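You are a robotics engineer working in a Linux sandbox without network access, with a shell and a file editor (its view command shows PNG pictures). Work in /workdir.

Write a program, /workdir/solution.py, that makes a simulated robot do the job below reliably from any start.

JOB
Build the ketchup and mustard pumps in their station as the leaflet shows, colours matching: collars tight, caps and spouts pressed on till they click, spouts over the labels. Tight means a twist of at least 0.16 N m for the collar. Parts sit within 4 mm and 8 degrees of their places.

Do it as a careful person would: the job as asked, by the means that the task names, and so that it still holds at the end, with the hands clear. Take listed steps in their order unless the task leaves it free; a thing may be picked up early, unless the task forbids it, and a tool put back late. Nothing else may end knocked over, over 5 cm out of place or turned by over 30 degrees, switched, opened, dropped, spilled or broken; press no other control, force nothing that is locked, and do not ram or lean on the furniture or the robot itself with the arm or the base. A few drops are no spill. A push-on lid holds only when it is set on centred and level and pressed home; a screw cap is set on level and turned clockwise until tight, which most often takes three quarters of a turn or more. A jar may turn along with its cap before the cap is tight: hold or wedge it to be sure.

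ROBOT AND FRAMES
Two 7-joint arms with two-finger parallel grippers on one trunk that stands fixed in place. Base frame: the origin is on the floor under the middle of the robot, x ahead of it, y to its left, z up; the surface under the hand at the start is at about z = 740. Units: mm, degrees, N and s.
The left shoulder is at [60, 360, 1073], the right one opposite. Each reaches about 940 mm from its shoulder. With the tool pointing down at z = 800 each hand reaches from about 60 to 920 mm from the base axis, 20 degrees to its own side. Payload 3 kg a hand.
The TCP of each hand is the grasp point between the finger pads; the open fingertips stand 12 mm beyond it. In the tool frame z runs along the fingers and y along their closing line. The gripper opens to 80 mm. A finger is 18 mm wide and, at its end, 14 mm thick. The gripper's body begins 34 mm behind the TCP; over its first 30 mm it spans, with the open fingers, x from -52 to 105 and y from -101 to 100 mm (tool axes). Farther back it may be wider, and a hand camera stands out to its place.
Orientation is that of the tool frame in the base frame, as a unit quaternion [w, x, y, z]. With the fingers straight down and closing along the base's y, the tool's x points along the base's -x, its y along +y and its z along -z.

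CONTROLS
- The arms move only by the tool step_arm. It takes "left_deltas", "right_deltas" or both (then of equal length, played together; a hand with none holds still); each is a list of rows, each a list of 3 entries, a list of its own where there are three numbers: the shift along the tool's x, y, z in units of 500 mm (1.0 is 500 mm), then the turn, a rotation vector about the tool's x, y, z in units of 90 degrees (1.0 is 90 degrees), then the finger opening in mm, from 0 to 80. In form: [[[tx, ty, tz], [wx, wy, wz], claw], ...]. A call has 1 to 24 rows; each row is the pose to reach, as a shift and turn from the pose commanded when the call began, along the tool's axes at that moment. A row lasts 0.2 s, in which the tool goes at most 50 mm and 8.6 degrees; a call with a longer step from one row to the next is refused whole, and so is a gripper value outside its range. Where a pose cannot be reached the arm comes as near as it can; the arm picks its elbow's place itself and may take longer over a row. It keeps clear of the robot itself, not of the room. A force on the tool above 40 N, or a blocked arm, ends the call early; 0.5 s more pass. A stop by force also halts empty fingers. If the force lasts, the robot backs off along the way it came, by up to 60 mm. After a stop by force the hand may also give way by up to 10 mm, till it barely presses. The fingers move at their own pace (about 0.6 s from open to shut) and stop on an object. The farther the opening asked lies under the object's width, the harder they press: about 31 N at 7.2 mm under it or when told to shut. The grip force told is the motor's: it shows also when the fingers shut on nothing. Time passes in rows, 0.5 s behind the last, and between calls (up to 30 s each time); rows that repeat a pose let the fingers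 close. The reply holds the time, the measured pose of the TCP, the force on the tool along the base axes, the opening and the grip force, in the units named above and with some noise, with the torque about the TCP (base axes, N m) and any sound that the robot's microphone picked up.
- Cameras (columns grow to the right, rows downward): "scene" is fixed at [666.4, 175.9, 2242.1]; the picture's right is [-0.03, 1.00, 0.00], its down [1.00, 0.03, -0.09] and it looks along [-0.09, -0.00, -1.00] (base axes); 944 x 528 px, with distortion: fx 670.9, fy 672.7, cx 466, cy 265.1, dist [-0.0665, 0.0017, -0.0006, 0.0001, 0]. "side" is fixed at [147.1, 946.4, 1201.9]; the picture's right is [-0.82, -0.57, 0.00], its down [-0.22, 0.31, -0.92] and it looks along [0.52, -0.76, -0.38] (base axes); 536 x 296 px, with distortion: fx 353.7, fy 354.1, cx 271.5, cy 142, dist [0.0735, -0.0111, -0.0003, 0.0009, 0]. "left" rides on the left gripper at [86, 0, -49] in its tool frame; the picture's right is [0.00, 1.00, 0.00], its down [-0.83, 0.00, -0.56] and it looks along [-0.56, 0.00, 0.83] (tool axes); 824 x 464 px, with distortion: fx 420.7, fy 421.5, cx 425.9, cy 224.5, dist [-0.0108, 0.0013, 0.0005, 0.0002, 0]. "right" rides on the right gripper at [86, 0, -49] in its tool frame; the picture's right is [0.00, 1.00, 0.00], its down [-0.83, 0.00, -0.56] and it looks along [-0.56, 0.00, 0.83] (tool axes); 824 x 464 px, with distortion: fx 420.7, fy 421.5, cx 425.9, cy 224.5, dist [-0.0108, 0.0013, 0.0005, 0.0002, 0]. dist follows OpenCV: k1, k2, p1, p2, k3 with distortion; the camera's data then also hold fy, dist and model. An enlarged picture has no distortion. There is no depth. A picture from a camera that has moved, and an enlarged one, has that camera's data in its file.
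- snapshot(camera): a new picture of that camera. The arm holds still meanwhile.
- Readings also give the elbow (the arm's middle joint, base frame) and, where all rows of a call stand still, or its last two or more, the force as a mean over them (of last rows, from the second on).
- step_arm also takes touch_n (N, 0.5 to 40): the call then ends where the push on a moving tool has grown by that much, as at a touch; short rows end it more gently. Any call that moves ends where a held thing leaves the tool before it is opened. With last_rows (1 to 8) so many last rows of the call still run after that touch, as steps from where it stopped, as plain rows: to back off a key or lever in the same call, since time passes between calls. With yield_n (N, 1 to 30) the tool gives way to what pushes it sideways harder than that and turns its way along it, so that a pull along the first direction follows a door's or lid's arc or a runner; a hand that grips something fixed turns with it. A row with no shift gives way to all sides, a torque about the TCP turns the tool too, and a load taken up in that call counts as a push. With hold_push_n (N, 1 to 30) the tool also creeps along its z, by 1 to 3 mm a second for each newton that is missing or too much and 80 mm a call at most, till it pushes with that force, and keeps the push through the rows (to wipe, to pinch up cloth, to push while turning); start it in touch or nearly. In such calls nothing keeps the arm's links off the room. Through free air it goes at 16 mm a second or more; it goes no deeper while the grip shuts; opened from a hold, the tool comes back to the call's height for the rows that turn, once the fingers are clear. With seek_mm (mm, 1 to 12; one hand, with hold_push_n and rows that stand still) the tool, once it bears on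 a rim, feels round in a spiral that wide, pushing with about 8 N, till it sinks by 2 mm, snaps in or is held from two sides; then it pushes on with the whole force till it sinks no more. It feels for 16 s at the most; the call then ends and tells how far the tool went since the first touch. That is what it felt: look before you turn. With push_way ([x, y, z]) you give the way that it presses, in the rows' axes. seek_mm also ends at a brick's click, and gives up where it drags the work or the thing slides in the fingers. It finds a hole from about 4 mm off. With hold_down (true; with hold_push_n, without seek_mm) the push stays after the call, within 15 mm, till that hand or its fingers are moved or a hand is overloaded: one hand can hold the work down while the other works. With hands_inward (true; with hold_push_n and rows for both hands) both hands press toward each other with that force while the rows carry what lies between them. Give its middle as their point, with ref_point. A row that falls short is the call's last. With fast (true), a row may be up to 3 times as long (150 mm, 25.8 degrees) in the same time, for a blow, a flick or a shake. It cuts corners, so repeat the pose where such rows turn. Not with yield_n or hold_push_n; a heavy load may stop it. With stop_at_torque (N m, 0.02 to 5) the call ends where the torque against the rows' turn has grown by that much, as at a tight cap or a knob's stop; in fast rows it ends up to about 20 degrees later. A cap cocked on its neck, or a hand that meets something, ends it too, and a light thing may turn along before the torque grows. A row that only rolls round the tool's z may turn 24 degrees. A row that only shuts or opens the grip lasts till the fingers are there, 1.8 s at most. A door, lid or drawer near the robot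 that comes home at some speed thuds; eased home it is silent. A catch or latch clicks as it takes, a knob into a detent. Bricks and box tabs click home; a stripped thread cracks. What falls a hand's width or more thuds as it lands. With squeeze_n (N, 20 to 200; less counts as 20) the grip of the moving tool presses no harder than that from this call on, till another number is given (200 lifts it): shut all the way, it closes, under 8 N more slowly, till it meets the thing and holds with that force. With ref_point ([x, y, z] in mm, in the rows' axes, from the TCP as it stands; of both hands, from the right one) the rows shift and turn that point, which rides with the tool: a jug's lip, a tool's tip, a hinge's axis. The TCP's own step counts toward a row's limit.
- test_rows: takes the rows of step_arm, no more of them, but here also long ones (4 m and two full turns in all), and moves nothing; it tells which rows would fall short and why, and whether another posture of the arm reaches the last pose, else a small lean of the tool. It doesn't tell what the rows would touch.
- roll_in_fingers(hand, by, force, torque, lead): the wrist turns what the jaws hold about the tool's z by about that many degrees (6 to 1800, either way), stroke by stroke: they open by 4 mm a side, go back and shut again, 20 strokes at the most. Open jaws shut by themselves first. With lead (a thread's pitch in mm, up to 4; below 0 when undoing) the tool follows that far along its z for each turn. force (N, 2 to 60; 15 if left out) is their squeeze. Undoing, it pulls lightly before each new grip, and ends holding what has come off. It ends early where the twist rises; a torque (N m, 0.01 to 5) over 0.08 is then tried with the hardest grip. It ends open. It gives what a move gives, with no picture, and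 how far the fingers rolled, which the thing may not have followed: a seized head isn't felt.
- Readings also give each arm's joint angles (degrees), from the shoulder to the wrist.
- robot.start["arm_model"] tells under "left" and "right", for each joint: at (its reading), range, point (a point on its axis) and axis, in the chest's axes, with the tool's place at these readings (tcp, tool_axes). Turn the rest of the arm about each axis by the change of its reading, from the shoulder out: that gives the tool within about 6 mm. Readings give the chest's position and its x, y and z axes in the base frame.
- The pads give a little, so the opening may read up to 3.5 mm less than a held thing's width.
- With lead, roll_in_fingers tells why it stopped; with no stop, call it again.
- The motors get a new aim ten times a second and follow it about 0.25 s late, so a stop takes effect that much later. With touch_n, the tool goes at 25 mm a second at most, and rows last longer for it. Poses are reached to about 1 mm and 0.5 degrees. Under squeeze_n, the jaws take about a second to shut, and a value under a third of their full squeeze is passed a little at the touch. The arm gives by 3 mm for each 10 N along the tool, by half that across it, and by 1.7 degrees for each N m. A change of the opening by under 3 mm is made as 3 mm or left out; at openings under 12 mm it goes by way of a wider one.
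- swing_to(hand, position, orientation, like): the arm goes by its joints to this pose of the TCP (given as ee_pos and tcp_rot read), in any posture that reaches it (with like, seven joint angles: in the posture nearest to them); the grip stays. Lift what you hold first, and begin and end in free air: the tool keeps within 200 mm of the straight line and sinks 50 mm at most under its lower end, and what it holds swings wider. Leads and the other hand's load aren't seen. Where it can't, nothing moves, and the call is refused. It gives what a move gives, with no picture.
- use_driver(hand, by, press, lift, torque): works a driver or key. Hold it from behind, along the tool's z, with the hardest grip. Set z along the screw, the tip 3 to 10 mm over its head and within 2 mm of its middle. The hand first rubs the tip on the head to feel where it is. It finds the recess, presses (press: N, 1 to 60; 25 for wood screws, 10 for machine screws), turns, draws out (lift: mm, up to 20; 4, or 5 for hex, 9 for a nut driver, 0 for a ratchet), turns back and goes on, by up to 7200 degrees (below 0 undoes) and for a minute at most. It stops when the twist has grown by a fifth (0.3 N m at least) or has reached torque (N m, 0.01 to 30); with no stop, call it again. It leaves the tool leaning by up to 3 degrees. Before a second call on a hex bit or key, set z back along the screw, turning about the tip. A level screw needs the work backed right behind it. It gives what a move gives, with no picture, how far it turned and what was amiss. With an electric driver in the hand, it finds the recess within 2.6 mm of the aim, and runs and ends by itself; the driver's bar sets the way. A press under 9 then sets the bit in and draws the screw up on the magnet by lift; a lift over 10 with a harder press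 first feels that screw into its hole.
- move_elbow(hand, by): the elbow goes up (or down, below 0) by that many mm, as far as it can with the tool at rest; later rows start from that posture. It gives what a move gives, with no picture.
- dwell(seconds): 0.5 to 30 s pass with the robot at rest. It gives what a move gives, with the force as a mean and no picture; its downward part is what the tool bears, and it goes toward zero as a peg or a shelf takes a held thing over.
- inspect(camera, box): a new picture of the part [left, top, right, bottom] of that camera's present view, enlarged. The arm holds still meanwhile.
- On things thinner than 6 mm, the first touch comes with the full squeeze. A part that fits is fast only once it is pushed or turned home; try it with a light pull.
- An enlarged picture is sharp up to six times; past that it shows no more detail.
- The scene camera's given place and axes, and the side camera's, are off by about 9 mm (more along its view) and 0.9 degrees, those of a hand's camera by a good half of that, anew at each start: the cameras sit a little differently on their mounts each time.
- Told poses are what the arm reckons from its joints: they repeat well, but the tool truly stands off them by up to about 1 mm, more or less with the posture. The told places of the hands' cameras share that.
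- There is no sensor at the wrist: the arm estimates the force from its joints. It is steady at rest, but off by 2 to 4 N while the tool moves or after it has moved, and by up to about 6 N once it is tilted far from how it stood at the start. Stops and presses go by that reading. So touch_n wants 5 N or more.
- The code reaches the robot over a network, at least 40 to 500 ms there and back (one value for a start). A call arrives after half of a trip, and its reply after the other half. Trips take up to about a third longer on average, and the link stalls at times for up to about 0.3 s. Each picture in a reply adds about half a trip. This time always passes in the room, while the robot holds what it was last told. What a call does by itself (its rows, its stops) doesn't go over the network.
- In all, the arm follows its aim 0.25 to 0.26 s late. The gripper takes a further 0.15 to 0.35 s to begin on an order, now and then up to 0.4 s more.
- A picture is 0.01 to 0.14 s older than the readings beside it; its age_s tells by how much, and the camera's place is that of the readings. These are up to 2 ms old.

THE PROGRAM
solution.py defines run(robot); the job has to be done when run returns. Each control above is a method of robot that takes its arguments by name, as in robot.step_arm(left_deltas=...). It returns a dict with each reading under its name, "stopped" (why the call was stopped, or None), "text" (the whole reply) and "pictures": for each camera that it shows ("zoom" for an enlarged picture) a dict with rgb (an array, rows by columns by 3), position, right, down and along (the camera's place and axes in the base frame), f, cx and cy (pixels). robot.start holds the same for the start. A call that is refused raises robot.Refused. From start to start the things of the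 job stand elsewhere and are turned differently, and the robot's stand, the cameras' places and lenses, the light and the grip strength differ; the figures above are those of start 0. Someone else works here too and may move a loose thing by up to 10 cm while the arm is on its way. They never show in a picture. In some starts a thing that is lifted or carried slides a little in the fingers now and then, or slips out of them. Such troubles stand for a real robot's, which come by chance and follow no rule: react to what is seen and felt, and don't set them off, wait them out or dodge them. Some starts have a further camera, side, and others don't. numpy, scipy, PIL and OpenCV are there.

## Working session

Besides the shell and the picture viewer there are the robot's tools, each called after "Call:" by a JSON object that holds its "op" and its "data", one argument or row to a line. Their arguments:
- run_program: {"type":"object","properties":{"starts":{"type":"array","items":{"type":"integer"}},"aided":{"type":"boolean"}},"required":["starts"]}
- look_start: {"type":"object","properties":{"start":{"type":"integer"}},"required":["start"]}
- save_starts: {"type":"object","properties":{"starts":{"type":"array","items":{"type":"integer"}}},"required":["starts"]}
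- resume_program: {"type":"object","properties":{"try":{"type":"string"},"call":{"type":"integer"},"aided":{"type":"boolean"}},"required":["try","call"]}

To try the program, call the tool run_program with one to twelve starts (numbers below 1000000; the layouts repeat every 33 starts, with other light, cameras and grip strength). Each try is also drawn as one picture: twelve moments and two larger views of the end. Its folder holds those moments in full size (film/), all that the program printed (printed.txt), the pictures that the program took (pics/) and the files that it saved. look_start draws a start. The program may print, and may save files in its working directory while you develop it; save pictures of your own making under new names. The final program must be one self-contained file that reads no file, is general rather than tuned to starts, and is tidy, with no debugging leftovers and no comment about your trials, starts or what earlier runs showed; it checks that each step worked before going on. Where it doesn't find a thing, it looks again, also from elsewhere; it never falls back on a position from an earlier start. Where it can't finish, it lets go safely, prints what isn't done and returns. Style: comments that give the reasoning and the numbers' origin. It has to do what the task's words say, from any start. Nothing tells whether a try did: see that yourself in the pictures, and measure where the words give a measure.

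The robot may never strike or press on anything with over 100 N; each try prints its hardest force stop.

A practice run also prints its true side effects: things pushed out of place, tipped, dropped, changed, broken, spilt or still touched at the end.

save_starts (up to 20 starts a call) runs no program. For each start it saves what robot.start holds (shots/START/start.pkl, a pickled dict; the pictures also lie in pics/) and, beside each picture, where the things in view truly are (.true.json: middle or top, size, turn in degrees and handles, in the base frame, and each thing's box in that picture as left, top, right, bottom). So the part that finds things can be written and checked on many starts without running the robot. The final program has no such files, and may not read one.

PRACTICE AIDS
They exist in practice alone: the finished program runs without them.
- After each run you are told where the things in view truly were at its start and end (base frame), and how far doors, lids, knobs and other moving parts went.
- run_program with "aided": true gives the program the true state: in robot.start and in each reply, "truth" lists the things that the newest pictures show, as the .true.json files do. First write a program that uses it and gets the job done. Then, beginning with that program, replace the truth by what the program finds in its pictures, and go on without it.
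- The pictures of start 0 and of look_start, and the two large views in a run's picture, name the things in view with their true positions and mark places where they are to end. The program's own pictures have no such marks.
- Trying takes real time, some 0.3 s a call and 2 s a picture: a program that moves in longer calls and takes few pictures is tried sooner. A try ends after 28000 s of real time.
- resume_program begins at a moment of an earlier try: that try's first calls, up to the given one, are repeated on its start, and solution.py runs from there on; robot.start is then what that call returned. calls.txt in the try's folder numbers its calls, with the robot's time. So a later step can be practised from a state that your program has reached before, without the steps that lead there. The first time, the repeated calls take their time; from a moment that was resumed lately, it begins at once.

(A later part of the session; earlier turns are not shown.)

Call:
{"op": "run_program", "data": {
  "starts": [20,24,29,28,30,31,32,4,15,2],
  "aided": true
}}

```text
start 20: the program ran to its end; ended at 1565 s after 769 calls; force stops 0; side effects: none; picture: runs/033_start20/film.png
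truly, at the start (base frame, mm): sauce station middle [703.0, 22.0, 787.0], turned -92.0 degrees; pump body middle [770.0, 345.0, 807.0], turned -90.0 degrees; valve ball middle [690.0, 378.0, 755.0], turned 19.0 degrees; valve ball middle [610.0, 63.0, 747.0], turned 98.0 degrees; spring middle [887.0, 27.0, 775.0], turned 94.0 degrees; plunger middle [823.0, 218.0, 785.0], turned -52.0 degrees; pump body middle [747.0, -367.0, 807.0], turned -89.0 degrees; valve ball middle [834.0, -111.0, 747.0], turned 38.0 degrees; spring middle [554.0, -102.0, 775.0], turned 23.0 degrees; plunger middle [548.0, 32.0, 777.0], turned -123.0 degrees; collar middle [559.0, 199.0, 757.0], turned 15.0 degrees; plunger cap middle [583.0, 371.0, 759.0], turned -135.0 degrees; spout middle [686.0, 483.0, 752.0], turned 70.0 degrees; collar middle [865.0, -55.0, 749.0], turned 140.0 degrees; plunger cap middle [639.0, -277.0, 759.0], turned -110.0 degrees; spout middle [620.0, -355.0, 760.0], turned -59.0 degrees
truly, at the end (base frame, mm): sauce station middle [703.0, 22.0, 787.0], turned -92.0 degrees; pump body middle [706.0, 87.0, 806.0], turned -92.0 degrees; valve ball middle [722.0, 87.0, 763.0], turned 3.0 degrees; spring middle [723.0, 88.0, 796.0], turned -21.0 degrees; plunger middle [722.0, 87.0, 869.0], turned -124.0 degrees; pump body middle [701.0, -43.0, 806.0], turned -92.0 degrees; spring middle [719.0, -43.0, 796.0], turned 20.0 degrees; plunger middle [718.0, -43.0, 869.0], turned -117.0 degrees; collar middle [722.0, 87.0, 853.0], turned 12.0 degrees; plunger cap middle [722.0, 87.0, 906.0], turned -133.0 degrees; spout middle [647.0, 90.0, 870.0], turned -93.0 degrees; collar middle [717.0, -44.0, 853.0], turned 137.0 degrees; plunger cap middle [718.0, -43.0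, 906.0], turned -89.0 degrees; spout middle [642.0, -41.0, 870.0], turned -92.0 degrees
Both pumps are built.

start 24: the program ran to its end; ended at 1538 s after 699 calls; force stops 0; side effects: none; picture: runs/033_start24/film.png
truly, at the start (base frame, mm): sauce station middle [704.0, 162.0, 787.0], turned -88.0 degrees; pump body middle [770.0, 495.0, 807.0], turned -90.0 degrees; valve ball middle [560.0, 244.0, 747.0], turned 77.0 degrees; valve ball middle [686.0, 562.0, 755.0], turned -45.0 degrees; spring middle [808.0, 108.0, 775.0], turned 148.0 degrees; plunger middle [717.0, 329.0, 785.0], turned 40.0 degrees; pump body middle [770.0, -195.0, 807.0], turned -90.0 degrees; valve ball middle [600.0, 263.0, 747.0], turned 79.0 degrees; valve ball middle [877.0, -112.0, 747.0], turned -143.0 degrees; spring middle [593.0, 85.0, 775.0], turned -167.0 degrees; plunger middle [591.0, 180.0, 777.0], turned 0.0 degrees; collar middle [519.0, 402.0, 749.0], turned -113.0 degrees; plunger cap middle [935.0, 474.0, 751.0], turned 69.0 degrees; spout middle [837.0, 373.0, 757.0], turned 20.0 degrees; collar middle [608.0, -316.0, 749.0], turned 127.0 degrees; plunger cap middle [554.0, 24.0, 751.0], turned 179.0 degrees
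truly, at the end (base frame, mm): sauce station middle [704.0, 162.0, 787.0], turned -88.0 degrees; pump body middle [700.0, 228.0, 806.0], turned -88.0 degrees; valve ball middle [722.0, 96.0, 763.0], turned 56.0 degrees; valve ball middle [716.0, 229.0, 763.0], turned -130.0 degrees; spring middle [716.0, 228.0, 796.0], turned -21.0 degrees; plunger middle [659.0, 312.0, 749.0], turned 106.0 degrees; pump body middle [706.0, 95.0, 806.0], turned -88.0 degrees; valve ball middle [600.0, 263.0, 747.0], turned 79.0 degrees; valve ball middle [667.0, -116.0, 755.0], turned 33.0 degrees; spring middle [722.0, 96.0, 796.0], turned -161.0 degrees; plunger middle [591.0, 180.0, 777.0], turned 0.0 degrees; collar middle [519.0, 402.0, 749.0], turned -113.0 degrees; plunger cap middle [608.0, 448.0, 759.0], turned -149.0 degrees; spout middle [837.0, 373.0, 757.0], turned 20.0 degrees; collar middle [608.0, -316.0, 749.0], turned 127.0 degrees; plunger cap middle [554.0, 24.0, 751.0], turned 179.0 degrees
yellow pump's body: the right hand got no hold of the steel ball
yellow pump's body: the right hand got no hold of the steel ball
red pump's plunger: the red plunger slipped out of the left hand
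red pump's plunger: the left hand got no hold of the red plunger
red pump's plunger: the left hand got no hold of the red plunger
red pump's plunger: the left hand got no hold of the red plunger
red pump's plunger: the left hand got no hold of the red plunger
red pump's plunger: the red plunger is nowhere to be seen
red pump's plunger: the red plunger is nowhere to be seen
cut short in dev

start 29: the program ran to its end; ended at 1972 s after 861 calls; force stops 0; side effects: none; picture: runs/033_start29/film.png
truly, at the start (base frame, mm): sauce station middle [720.0, -100.0, 787.0], turned -90.0 degrees; pump body middle [770.0, 245.0, 807.0], turned -90.0 degrees; valve ball middle [842.0, -29.0, 747.0], turned 103.0 degrees; valve ball middle [696.0, 358.0, 747.0], turned -111.0 degrees; spring middle [562.0, 134.0, 783.0], turned 89.0 degrees; plunger middle [603.0, 165.0, 785.0], turned -135.0 degrees; pump body middle [770.0, -445.0, 807.0], turned -90.0 degrees; valve ball middle [812.0, -125.0, 747.0], turned -163.0 degrees; valve ball middle [840.0, -184.0, 747.0], turned -108.0 degrees; spring middle [526.0, -369.0, 775.0], turned 24.0 degrees; plunger middle [556.0, -195.0, 777.0], turned -154.0 degrees; collar middle [582.0, -84.0, 749.0], turned 131.0 degrees; plunger cap middle [534.0, 201.0, 751.0], turned 128.0 degrees; spout middle [630.0, 366.0, 752.0], turned -32.0 degrees; collar middle [548.0, -426.0, 755.0], turned -22.0 degrees; plunger cap middle [618.0, -186.0, 751.0], turned -22.0 degrees
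truly, at the end (base frame, mm): sauce station middle [721.0, -102.0, 787.0], turned -90.0 degrees; pump body middle [722.0, -37.0, 806.0], turned -90.0 degrees; spring middle [739.0, -37.0, 796.0], turned 67.0 degrees; plunger middle [737.0, -37.0, 869.0], turned -130.0 degrees; pump body middle [721.0, -168.0, 806.0], turned -90.0 degrees; spring middle [739.0, -168.0, 796.0], turned 23.0 degrees; plunger middle [738.0, -168.0, 869.0], turned -164.0 degrees; collar middle [738.0, -37.0, 853.0], turned -173.0 degrees; plunger cap middle [737.0, -37.0, 906.0], turned 131.0 degrees; spout middle [662.0, -37.0, 870.0], turned -91.0 degrees; collar middle [737.0, -168.0, 853.0], turned -5.0 degrees; plunger cap middle [738.0, -168.0, 906.0], turned -76.0 degrees; spout middle [662.0, -168.0, 870.0], turned -90.0 degrees
red pump's spring: the steel spring slipped out of the left hand
Both pumps are built.

start 28: the program ran to its end; ended at 1393 s after 744 calls; force stops 0; side effects: none; picture: runs/033_start28/film.png
truly, at the start (base frame, mm): sauce station middle [702.0, 123.0, 787.0], turned -85.0 degrees; pump body middle [720.0, 445.0, 807.0], turned -90.0 degrees; valve ball middle [857.0, 476.0, 747.0], turned 3.0 degrees; valve ball middle [799.0, 457.0, 747.0], turned 127.0 degrees; spring middle [876.0, 350.0, 775.0], turned 169.0 degrees; plunger middle [812.0, 287.0, 777.0], turned -174.0 degrees; pump body middle [742.0, -274.0, 807.0], turned -97.0 degrees; valve ball middle [587.0, -293.0, 755.0], turned -31.0 degrees; valve ball middle [542.0, -54.0, 747.0], turned 145.0 degrees; spring middle [550.0, 143.0, 775.0], turned -116.0 degrees; plunger middle [692.0, -47.0, 777.0], turned -104.0 degrees; collar middle [469.0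, 313.0, 749.0], turned 47.0 degrees; plunger cap middle [868.0, 272.0, 751.0], turned -14.0 degrees; spout middle [563.0, 473.0, 760.0], turned 166.0 degrees; collar middle [544.0, -175.0, 757.0], turned -12.0 degrees; plunger cap middle [482.0, -243.0, 751.0], turned -112.0 degrees
truly, at the end (base frame, mm): sauce station middle [699.0, 119.0, 787.0], turned -89.0 degrees; pump body middle [698.0, 185.0, 806.0], turned -88.0 degrees; valve ball middle [714.0, 185.0, 763.0], turned 60.0 degrees; spring middle [714.0, 184.0, 796.0], turned 177.0 degrees; plunger middle [713.0, 185.0, 869.0], turned -155.0 degrees; pump body middle [701.0, 52.0, 806.0], turned -89.0 degrees; valve ball middle [668.0, 52.0, 847.0], turned -14.0 degrees; spring middle [718.0, 52.0, 796.0], turned -114.0 degrees; plunger middle [717.0, 53.0, 869.0], turned -44.0 degrees; collar middle [714.0, 185.0, 853.0], turned 43.0 degrees; plunger cap middle [713.0, 185.0, 906.0], turned -146.0 degrees; spout middle [638.0, 183.0, 870.0], turned -89.0 degrees; collar middle [717.0, 53.0, 853.0], turned 38.0 degrees; plunger cap middle [717.0, 53.0, 906.0], turned -115.0 degrees; spout middle [642.0, 50.0, 870.0], turned -88.0 degrees
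red pump's cap: the red cap didn't go in
red pump's cap: the red cap didn't go in
red pump's cap: the red cap has to be taken anew
red pump's cap: the red cap slipped out of the left hand
Both pumps are built.

start 30: the program ran to its end; ended at 1296 s after 696 calls; force stops 0; side effects: none; picture: runs/033_start30/film.png
truly, at the start (base frame, mm): sauce station middle [667.0, 175.0, 787.0], turned -90.0 degrees; pump body middle [742.0, 549.0, 807.0], turned -86.0 degrees; valve ball middle [470.0, 477.0, 747.0], turned -107.0 degrees; valve ball middle [452.0, 31.0, 747.0], turned -2.0 degrees; spring middle [587.0, 331.0, 751.0], turned -12.0 degrees; plunger middle [555.0, 568.0, 785.0], turned -159.0 degrees; pump body middle [667.0, -227.0, 806.0], turned 98.0 degrees; valve ball middle [852.0, -94.0, 747.0], turned 147.0 degrees; valve ball middle [789.0, -13.0, 747.0], turned 0.0 degrees; spring middle [545.0, 188.0, 775.0], turned 177.0 degrees; plunger middle [535.0, -6.0, 777.0], turned 132.0 degrees; collar middle [791.0, 65.0, 749.0], turned 87.0 degrees; plunger cap middle [807.0, 412.0, 759.0], turned -115.0 degrees; spout middle [618.0, 652.0, 752.0], turned 40.0 degrees; collar middle [660.0, -48.0, 756.0], turned -2.0 degrees; plunger cap middle [544.0, -260.0, 759.0], turned 89.0 degrees
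truly, at the end (base frame, mm): sauce station middle [669.0, 174.0, 787.0], turned -90.0 degrees; pump body middle [670.0, 239.0, 806.0], turned -90.0 degrees; valve ball middle [686.0, 239.0, 763.0], turned -95.0 degrees; valve ball middle [635.0, 239.0, 847.0], turned 174.0 degrees; spring middle [686.0, 239.0, 796.0], turned 171.0 degrees; plunger middle [685.0, 240.0, 869.0], turned -160.0 degrees; pump body middle [669.0, 107.0, 806.0], turned -90.0 degrees; spring middle [686.0, 106.0, 796.0], turned 173.0 degrees; plunger middle [685.0, 107.0, 869.0], turned 137.0 degrees; collar middle [686.0, 239.0, 853.0], turned -46.0 degrees; plunger cap middle [685.0, 240.0, 906.0], turned 62.0 degrees; spout middle [610.0, 239.0, 870.0], turned -89.0 degrees; collar middle [685.0, 107.0, 853.0], turned 132.0 degrees; plunger cap middle [685.0, 107.0, 906.0], turned 87.0 degrees; spout middle [609.0, 107.0, 870.0], turned -89.0 degrees
yellow pump's body: the yellow body slipped out of the right hand
red pump's cap: the red cap slipped out of the left hand
yellow pump's spout: the yellow spout lies otherwise than it seemed from afar
yellow pump's spout: the yellow spout lies otherwise than it seemed from afar
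Both pumps are built.

start 31: the program ran to its end; ended at 786 s after 458 calls; force stops 0; side effects: sp body red on the floor; picture: runs/033_start31/film.png
truly, at the start (base frame, mm): sauce station middle [650.0, 111.0, 787.0], turned -99.0 degrees; pump body middle [834.0, 503.0, 777.0], turned -143.0 degrees; valve ball middle [619.0, 462.0, 755.0], turned -73.0 degrees; valve ball middle [637.0, 267.0, 747.0], turned 151.0 degrees; spring middle [470.0, 345.0, 775.0], turned 174.0 degrees; plunger middle [834.0, 279.0, 777.0], turned -36.0 degrees; pump body middle [796.0, -274.0, 780.0], turned -60.0 degrees; valve ball middle [753.0, -137.0, 755.0], turned 82.0 degrees; valve ball middle [808.0, -107.0, 747.0], turned -99.0 degrees; spring middle [816.0, 87.0, 775.0], turned 175.0 degrees; plunger middle [766.0, 35.0, 777.0], turned -87.0 degrees; collar middle [777.0, 153.0, 749.0], turned -102.0 degrees; plunger cap middle [488.0, 218.0, 751.0], turned 167.0 degrees; spout middle [601.0, 572.0, 752.0], turned -145.0 degrees; collar middle [775.0, -56.0, 749.0], turned -25.0 degrees; plunger cap middle [523.0, -32.0, 751.0], turned 37.0 degrees
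truly, at the end (base frame, mm): sauce station middle [650.0, 111.0, 787.0], turned -99.0 degrees; pump body middle [373.0, 492.0, 51.0], turned -162.0 degrees; valve ball middle [619.0, 462.0, 755.0], turned -73.0 degrees; spring middle [470.0, 345.0, 775.0], turned 174.0 degrees; plunger middle [834.0, 279.0, 777.0], turned -36.0 degrees; pump body middle [798.0, -282.0, 780.0], turned -59.0 degrees; valve ball middle [755.0, -144.0, 755.0], turned 81.0 degrees; valve ball middle [808.0, -107.0, 747.0], turned -99.0 degrees; spring middle [816.0, 87.0, 775.0], turned 175.0 degrees; plunger middle [766.0, 35.0, 777.0], turned -87.0 degrees; collar middle [777.0, 153.0, 749.0], turned -102.0 degrees; plunger cap middle [488.0, 218.0, 751.0], turned 167.0 degrees; spout middle [601.0, 572.0, 752.0], turned -145.0 degrees; collar middle [775.0, -56.0, 749.0], turned -25.0 degrees; plunger cap middle [523.0, -32.0, 751.0], turned 37.0 degrees; spout middle [550.0, -256.0, 760.0], turned -113.0 degrees
red pump's body: the right hand got no hold of the steel ball
red pump's body: the red body has to be taken anew
red pump's body: the red body is nowhere to be seen
red pump's body: the red body is nowhere to be seen
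cut short in dev

start 32: the program ran to its end; ended at 1324 s after 640 calls; force stops 0; side effects: none; picture: runs/033_start32/film.png
truly, at the start (base frame, mm): sauce station middle [698.0, 115.0, 787.0], turned 50.0 degrees; pump body middle [720.0, 445.0, 807.0], turned -90.0 degrees; valve ball middle [558.0, 312.0, 755.0], turned 32.0 degrees; valve ball middle [454.0, 233.0, 747.0], turned 26.0 degrees; spring middle [878.0, 399.0, 775.0], turned -175.0 degrees; plunger middle [836.0, 345.0, 777.0], turned -104.0 degrees; pump body middle [720.0, -245.0, 807.0], turned -90.0 degrees; valve ball middle [815.0, -70.0, 747.0], turned 82.0 degrees; valve ball middle [457.0, 192.0, 747.0], turned -118.0 degrees; spring middle [581.0, -370.0, 775.0], turned 43.0 degrees; plunger middle [509.0, -256.0, 785.0], turned 109.0 degrees; collar middle [506.0, 455.0, 757.0], turned 133.0 degrees; plunger cap middle [709.0, 558.0, 751.0], turned 32.0 degrees; spout middle [550.0, 572.0, 752.0], turned -61.0 degrees; collar middle [506.0, 81.0, 749.0], turned -155.0 degrees; plunger cap middle [588.0, -156.0, 759.0], turned -43.0 degrees
truly, at the end (base frame, mm): sauce station middle [697.0, 115.0, 787.0], turned 51.0 degrees; pump body middle [657.0, 64.0, 806.0], turned 51.0 degrees; valve ball middle [644.0, 74.0, 763.0], turned 99.0 degrees; valve ball middle [683.0, 42.0, 847.0], turned 72.0 degrees; spring middle [643.0, 74.0, 796.0], turned 171.0 degrees; plunger middle [645.0, 74.0, 869.0], turned -97.0 degrees; pump body middle [740.0, 166.0, 806.0], turned 50.0 degrees; valve ball middle [766.0, 144.0, 847.0], turned -114.0 degrees; spring middle [726.0, 176.0, 796.0], turned -177.0 degrees; plunger middle [728.0, 176.0, 869.0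], turned 110.0 degrees; collar middle [644.0, 74.0, 853.0], turned 143.0 degrees; plunger cap middle [645.0, 74.0, 906.0], turned 121.0 degrees; spout middle [703.0, 26.0, 870.0], turned 51.0 degrees; collar middle [728.0, 176.0, 853.0], turned -180.0 degrees; plunger cap middle [728.0, 176.0, 906.0], turned -55.0 degrees; spout middle [786.0, 128.0, 870.0], turned 50.0 degrees
Both pumps are built.

start 4: the program ran to its end; ended at 1336 s after 651 calls; force stops 0; side effects: none; picture: runs/033_start4/film.png
truly, at the start (base frame, mm): sauce station middle [626.0, -5.0, 787.0], turned -88.0 degrees; pump body middle [773.0, 119.0, 783.0], turned -13.0 degrees; valve ball middle [885.0, 278.0, 747.0], turned 73.0 degrees; valve ball middle [482.0, 27.0, 747.0], turned -63.0 degrees; spring middle [791.0, 440.0, 775.0], turned 47.0 degrees; plunger middle [762.0, -42.0, 777.0], turned 87.0 degrees; pump body middle [720.0, -345.0, 807.0], turned -90.0 degrees; valve ball middle [789.0, -86.0, 747.0], turned 4.0 degrees; valve ball middle [747.0, -98.0, 747.0], turned -109.0 degrees; spring middle [830.0, -217.0, 775.0], turned -8.0 degrees; plunger middle [486.0, -172.0, 777.0], turned 47.0 degrees; collar middle [657.0, 193.0, 757.0], turned 165.0 degrees; plunger cap middle [732.0, 51.0, 751.0], turned 9.0 degrees; spout middle [560.0, 444.0, 755.0], turned 7.0 degrees; collar middle [497.0, -110.0, 749.0], turned -69.0 degrees; plunger cap middle [471.0, -283.0, 751.0], turned 120.0 degrees
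truly, at the end (base frame, mm): sauce station middle [627.0, -5.0, 787.0], turned -88.0 degrees; pump body middle [626.0, 60.0, 806.0], turned -88.0 degrees; valve ball middle [592.0, 59.0, 847.0], turned 130.0 degrees; spring middle [643.0, 61.0, 796.0], turned -174.0 degrees; plunger middle [642.0, 61.0, 869.0], turned -100.0 degrees; pump body middle [630.0, -72.0, 806.0], turned -88.0 degrees; spring middle [647.0, -71.0, 796.0], turned 0.0 degrees; plunger middle [646.0, -71.0, 869.0], turned 74.0 degrees; collar middle [642.0, 61.0, 853.0], turned -114.0 degrees; plunger cap middle [642.0, 61.0, 906.0], turned -177.0 degrees; spout middle [566.0, 58.0, 870.0], turned -87.0 degrees; collar middle [646.0, -71.0, 853.0], turned -74.0 degrees; plunger cap middle [646.0, -71.0, 906.0], turned 122.0 degrees; spout middle [571.0, -73.0, 870.0], turned -89.0 degrees
red pump's spring: the steel spring slipped out of the left hand
Both pumps are built.

start 15: the program ran to its end; ended at 1575 s after 673 calls; force stops 0; side effects: none; picture: runs/033_start15/film.png
truly, at the start (base frame, mm): sauce station middle [690.0, 61.0, 787.0], turned -91.0 degrees; pump body middle [730.0, 449.0, 807.0], turned -83.0 degrees; valve ball middle [860.0, 94.0, 747.0], turned -20.0 degrees; valve ball middle [562.0, 177.0, 747.0], turned -122.0 degrees; spring middle [823.0, 104.0, 775.0], turned -99.0 degrees; plunger middle [855.0, -24.0, 777.0], turned -44.0 degrees; pump body middle [674.0, -275.0, 807.0], turned -90.0 degrees; valve ball middle [583.0, -216.0, 755.0], turned 26.0 degrees; valve ball middle [774.0, -112.0, 747.0], turned -30.0 degrees; spring middle [562.0, -43.0, 775.0], turned -14.0 degrees; plunger middle [809.0, -164.0, 777.0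], turned -144.0 degrees; collar middle [488.0, 151.0, 749.0], turned -142.0 degrees; plunger cap middle [573.0, 123.0, 751.0], turned 4.0 degrees; spout middle [548.0, 499.0, 758.0], turned 117.0 degrees; collar middle [566.0, -428.0, 749.0], turned -141.0 degrees; plunger cap middle [546.0, 48.0, 751.0], turned -131.0 degrees
truly, at the end (base frame, mm): sauce station middle [691.0, 61.0, 787.0], turned -92.0 degrees; pump body middle [694.0, 126.0, 806.0], turned -92.0 degrees; valve ball middle [710.0, 125.0, 763.0], turned -107.0 degrees; spring middle [706.0, -7.0, 796.0], turned -53.0 degrees; plunger middle [710.0, 125.0, 869.0], turned -164.0 degrees; pump body middle [690.0, -6.0, 806.0], turned -92.0 degrees; spring middle [711.0, 124.0, 796.0], turned -19.0 degrees; plunger middle [705.0, -7.0, 869.0], turned -147.0 degrees; collar middle [710.0, 125.0, 853.0], turned -179.0 degrees; plunger cap middle [710.0, 125.0, 906.0], turned 2.0 degrees; spout middle [634.0, 128.0, 870.0], turned -92.0 degrees; collar middle [706.0, -7.0, 853.0], turned 76.0 degrees; plunger cap middle [705.0, -7.0, 906.0], turned -127.0 degrees; spout middle [630.0, -4.0, 870.0], turned -92.0 degrees
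red pump's spout: the red spout lies otherwise than it seemed from afar
Both pumps are built.

start 2: the program ran to its end; ended at 1455 s after 715 calls; force stops 0; side effects: none; picture: runs/033_start2/film.png
truly, at the start (base frame, mm): sauce station middle [742.0, 133.0, 787.0], turned 151.0 degrees; pump body middle [630.0, 553.0, 780.0], turned 10.0 degrees; valve ball middle [860.0, 549.0, 747.0], turned 88.0 degrees; valve ball middle [537.0, 97.0, 747.0], turned -66.0 degrees; spring middle [589.0, 378.0, 783.0], turned -19.0 degrees; plunger middle [797.0, 281.0, 785.0], turned -16.0 degrees; pump body middle [856.0, -277.0, 797.0], turned -90.0 degrees; valve ball middle [674.0, -39.0, 747.0], turned -77.0 degrees; valve ball middle [813.0, -5.0, 747.0], turned -174.0 degrees; spring middle [514.0, -237.0, 751.0], turned -88.0 degrees; plunger middle [774.0, -57.0, 777.0], turned 30.0 degrees; collar middle [629.0, 441.0, 757.0], turned 70.0 degrees; plunger cap middle [559.0, 211.0, 751.0], turned 13.0 degrees; spout middle [529.0, 489.0, 751.0], turned 110.0 degrees; collar middle [627.0, -125.0, 757.0], turned 107.0 degrees; plunger cap middle [676.0, -358.0, 757.0], turned -171.0 degrees
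truly, at the end (base frame, mm): sauce station middle [740.0, 133.0, 787.0], turned 151.0 degrees; pump body middle [799.0, 101.0, 806.0], turned 151.0 degrees; valve ball middle [791.0, 87.0, 763.0], turned 49.0 degrees; valve ball middle [815.0, 130.0, 847.0], turned -21.0 degrees; spring middle [791.0, 86.0, 796.0], turned -18.0 degrees; plunger middle [791.0, 87.0, 869.0], turned -52.0 degrees; pump body middle [684.0, 166.0, 806.0], turned 151.0 degrees; spring middle [675.0, 152.0, 796.0], turned 115.0 degrees; plunger middle [677.0, 152.0, 869.0], turned 94.0 degrees; collar middle [791.0, 87.0, 853.0], turned 54.0 degrees; plunger cap middle [791.0, 87.0, 906.0], turned 23.0 degrees; spout middle [828.0, 153.0, 870.0], turned 151.0 degrees; collar middle [676.0, 152.0, 853.0], turned 113.0 degrees; plunger cap middle [677.0, 152.0, 906.0], turned -77.0 degrees; spout middle [713.0, 218.0, 870.0], turned 150.0 degrees
yellow pump's body: the yellow body has to be taken anew
yellow pump's outlet ball: the steel ball has to be taken anew
red pump's spout: the red spout has to be taken anew
Both pumps are built.
```

```bash
cd /workdir; cp -r src tmp/src_r33; cat tmp/lg.sh; W=200 bash tmp/lg.sh 033 31 0 460 | cut -c1-220 | head -120
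```

```text
#!/bin/bash
# lg.sh run start from to [all]
awk -v a=$3 -v b=$4 '{n=substr($1,2)+0; if($1 ~ /^\[/) cur=n; if(cur>=a && cur<=b) print}' runs/$1_start$2/log.txt | if [ -z "$5" ]; then grep -vE "(swing_to|dwell|step_arm|turned)"; else grep -v dwell | sed -E 's/; the commanded pose[^;]*//; s/stopped in row/STOP/; s/the force on the tool changed by as much as was asked/touch/; s/step_arm //'; fi | cut -c1-${W:-200}
[81 103s] found red body [856.4 518.6 791.9] [72.9 52.6 43.9] 0.71 ERR [-2.  -2.   0.2] tilt 64/63 yaw -144/-143.0
[81 103s] found yellow body [ 782.2 -249.7  796.6] [-42.9  72.9  53.4] 0.88 ERR [ 0.5 -0.1 -1.2] tilt 58/58 yaw -60/-60.0
[81 103s] found red collar [776.1 151.2 740.3] [ 1.7  8.2 99.6] 0.84 ERR [-0.7 -1.   0.3] tilt 5/0
[81 103s] found red cap [488.6 217.3 740.8] [-1.3  6.  99.8] 0.85 ERR [ 0.5 -0.   0.8] tilt 4/0
[81 103s] found red plunger [834.  278.5 742. ] [  0.1   0.2 100. ] 0.83 ERR [ 0.1 -0.4  2.5] tilt 0/0
[81 103s] found red spout [606.6 605.9 761. ] [-77.9 -50.  -37.8] 0.76 ERR [-0.5 -0.3 -0.5] tilt 112/111 yaw -148/-145.0
[81 103s] found yellow collar [774.9 -56.3 738.5] [ -0.8  -1.5 100. ] 0.93 ERR [-0.1 -0.4 -1.5] tilt 1/0
[81 103s] found yellow spout [ 535.7 -219.5  769.4] [-38.8 -84.  -38. ] 0.9 ERR [ -52.  -823.5    7.5] tilt 112/111 yaw -113/-145.0
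[81 103s] found yellow cap [523.9 -31.8 740.5] [-3.6 -1.7 99.9] 0.89 ERR [ 0.5 -0.   0.5] tilt 2/0
[81 103s] found yellow plunger [765.6  35.4 738.8] [ -0.3   0.  100. ] 0.9 ERR [-0.5  0.4 -0.7] tilt 0/0
[81 103s] found steel spring [816.6  86.7 774.7] [   0.8   -0.1 -100. ] 0.76 ERR [ 0.6 -0.3 -0.3] tilt 180/0
[81 103s] found steel spring [470.5 344.7 774.8] [ -0.2  -0.3 100. ] 0.58 ERR [ 0.5 -0.3 -0.2] tilt 0/0
[81 103s] found steel ball [ 808.1 -107.3  747. ] [  0.   0. 100.] 0.76 ERR [ 0.1 -0.3  0. ] tilt 0/0
[81 103s] found steel ball [ 752.7 -137.   755. ] [  0.   0. 100.] 0.65 ERR [-0.3 -0.   0. ] tilt 0/1
[81 103s] found steel ball [619.3 461.7 755. ] [  0.   0. 100.] 0.55 ERR [ 0.3 -0.3  0. ] tilt 0/0
[164 244s] found steel ball [ 759.5 -219.3  755. ] [  0.   0. 100.] 0.38 ERR [  6.5 -82.3   0. ] tilt 0/1
[164 244s] hemmed steel ball [ 759.5 -219.3  755. ] inf 9.6
[164 244s] PICK steel ball right cost 9.6 lean 45 rel 45 [3.7 0.3 7.3] 14 -3.5
[168 280s] confirm steel ball hidden ERR [58.2  1.3 58.5] tilt 0/1
[170 284s] PRINT red pump's body: the right hand got no hold of the steel ball
[190 310s] found steel ball [ 829.6 -259.3  747. ] [  0.   0. 100.] 0.39 ERR [  74.6 -115.3   -8. ] tilt 0/5
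[190 310s] PICK red body left cost 12.6 lean 11 rel 75 [ 0.  17.  15.5] 31 0.8
[194 346s] confirm red body [855.3 520.3 791.8] 0.82 moved [-0.1  2.   0.5] ERR [ 2.5  1.  -0.4] tilt 63/63 yaw -142/-143.0
[196 351s] SETDOWN red body [522.   74.  798.7] 4.8
[293 506s] PRINT red pump's body: the red body has to be taken anew
[375 644s] PRINT red pump's body: the red body is nowhere to be seen
[458 786s] PRINT red pump's body: the red body is nowhere to be seen
[458 786s] real 1476 s, cpu 302 s, rss 287 MB
```

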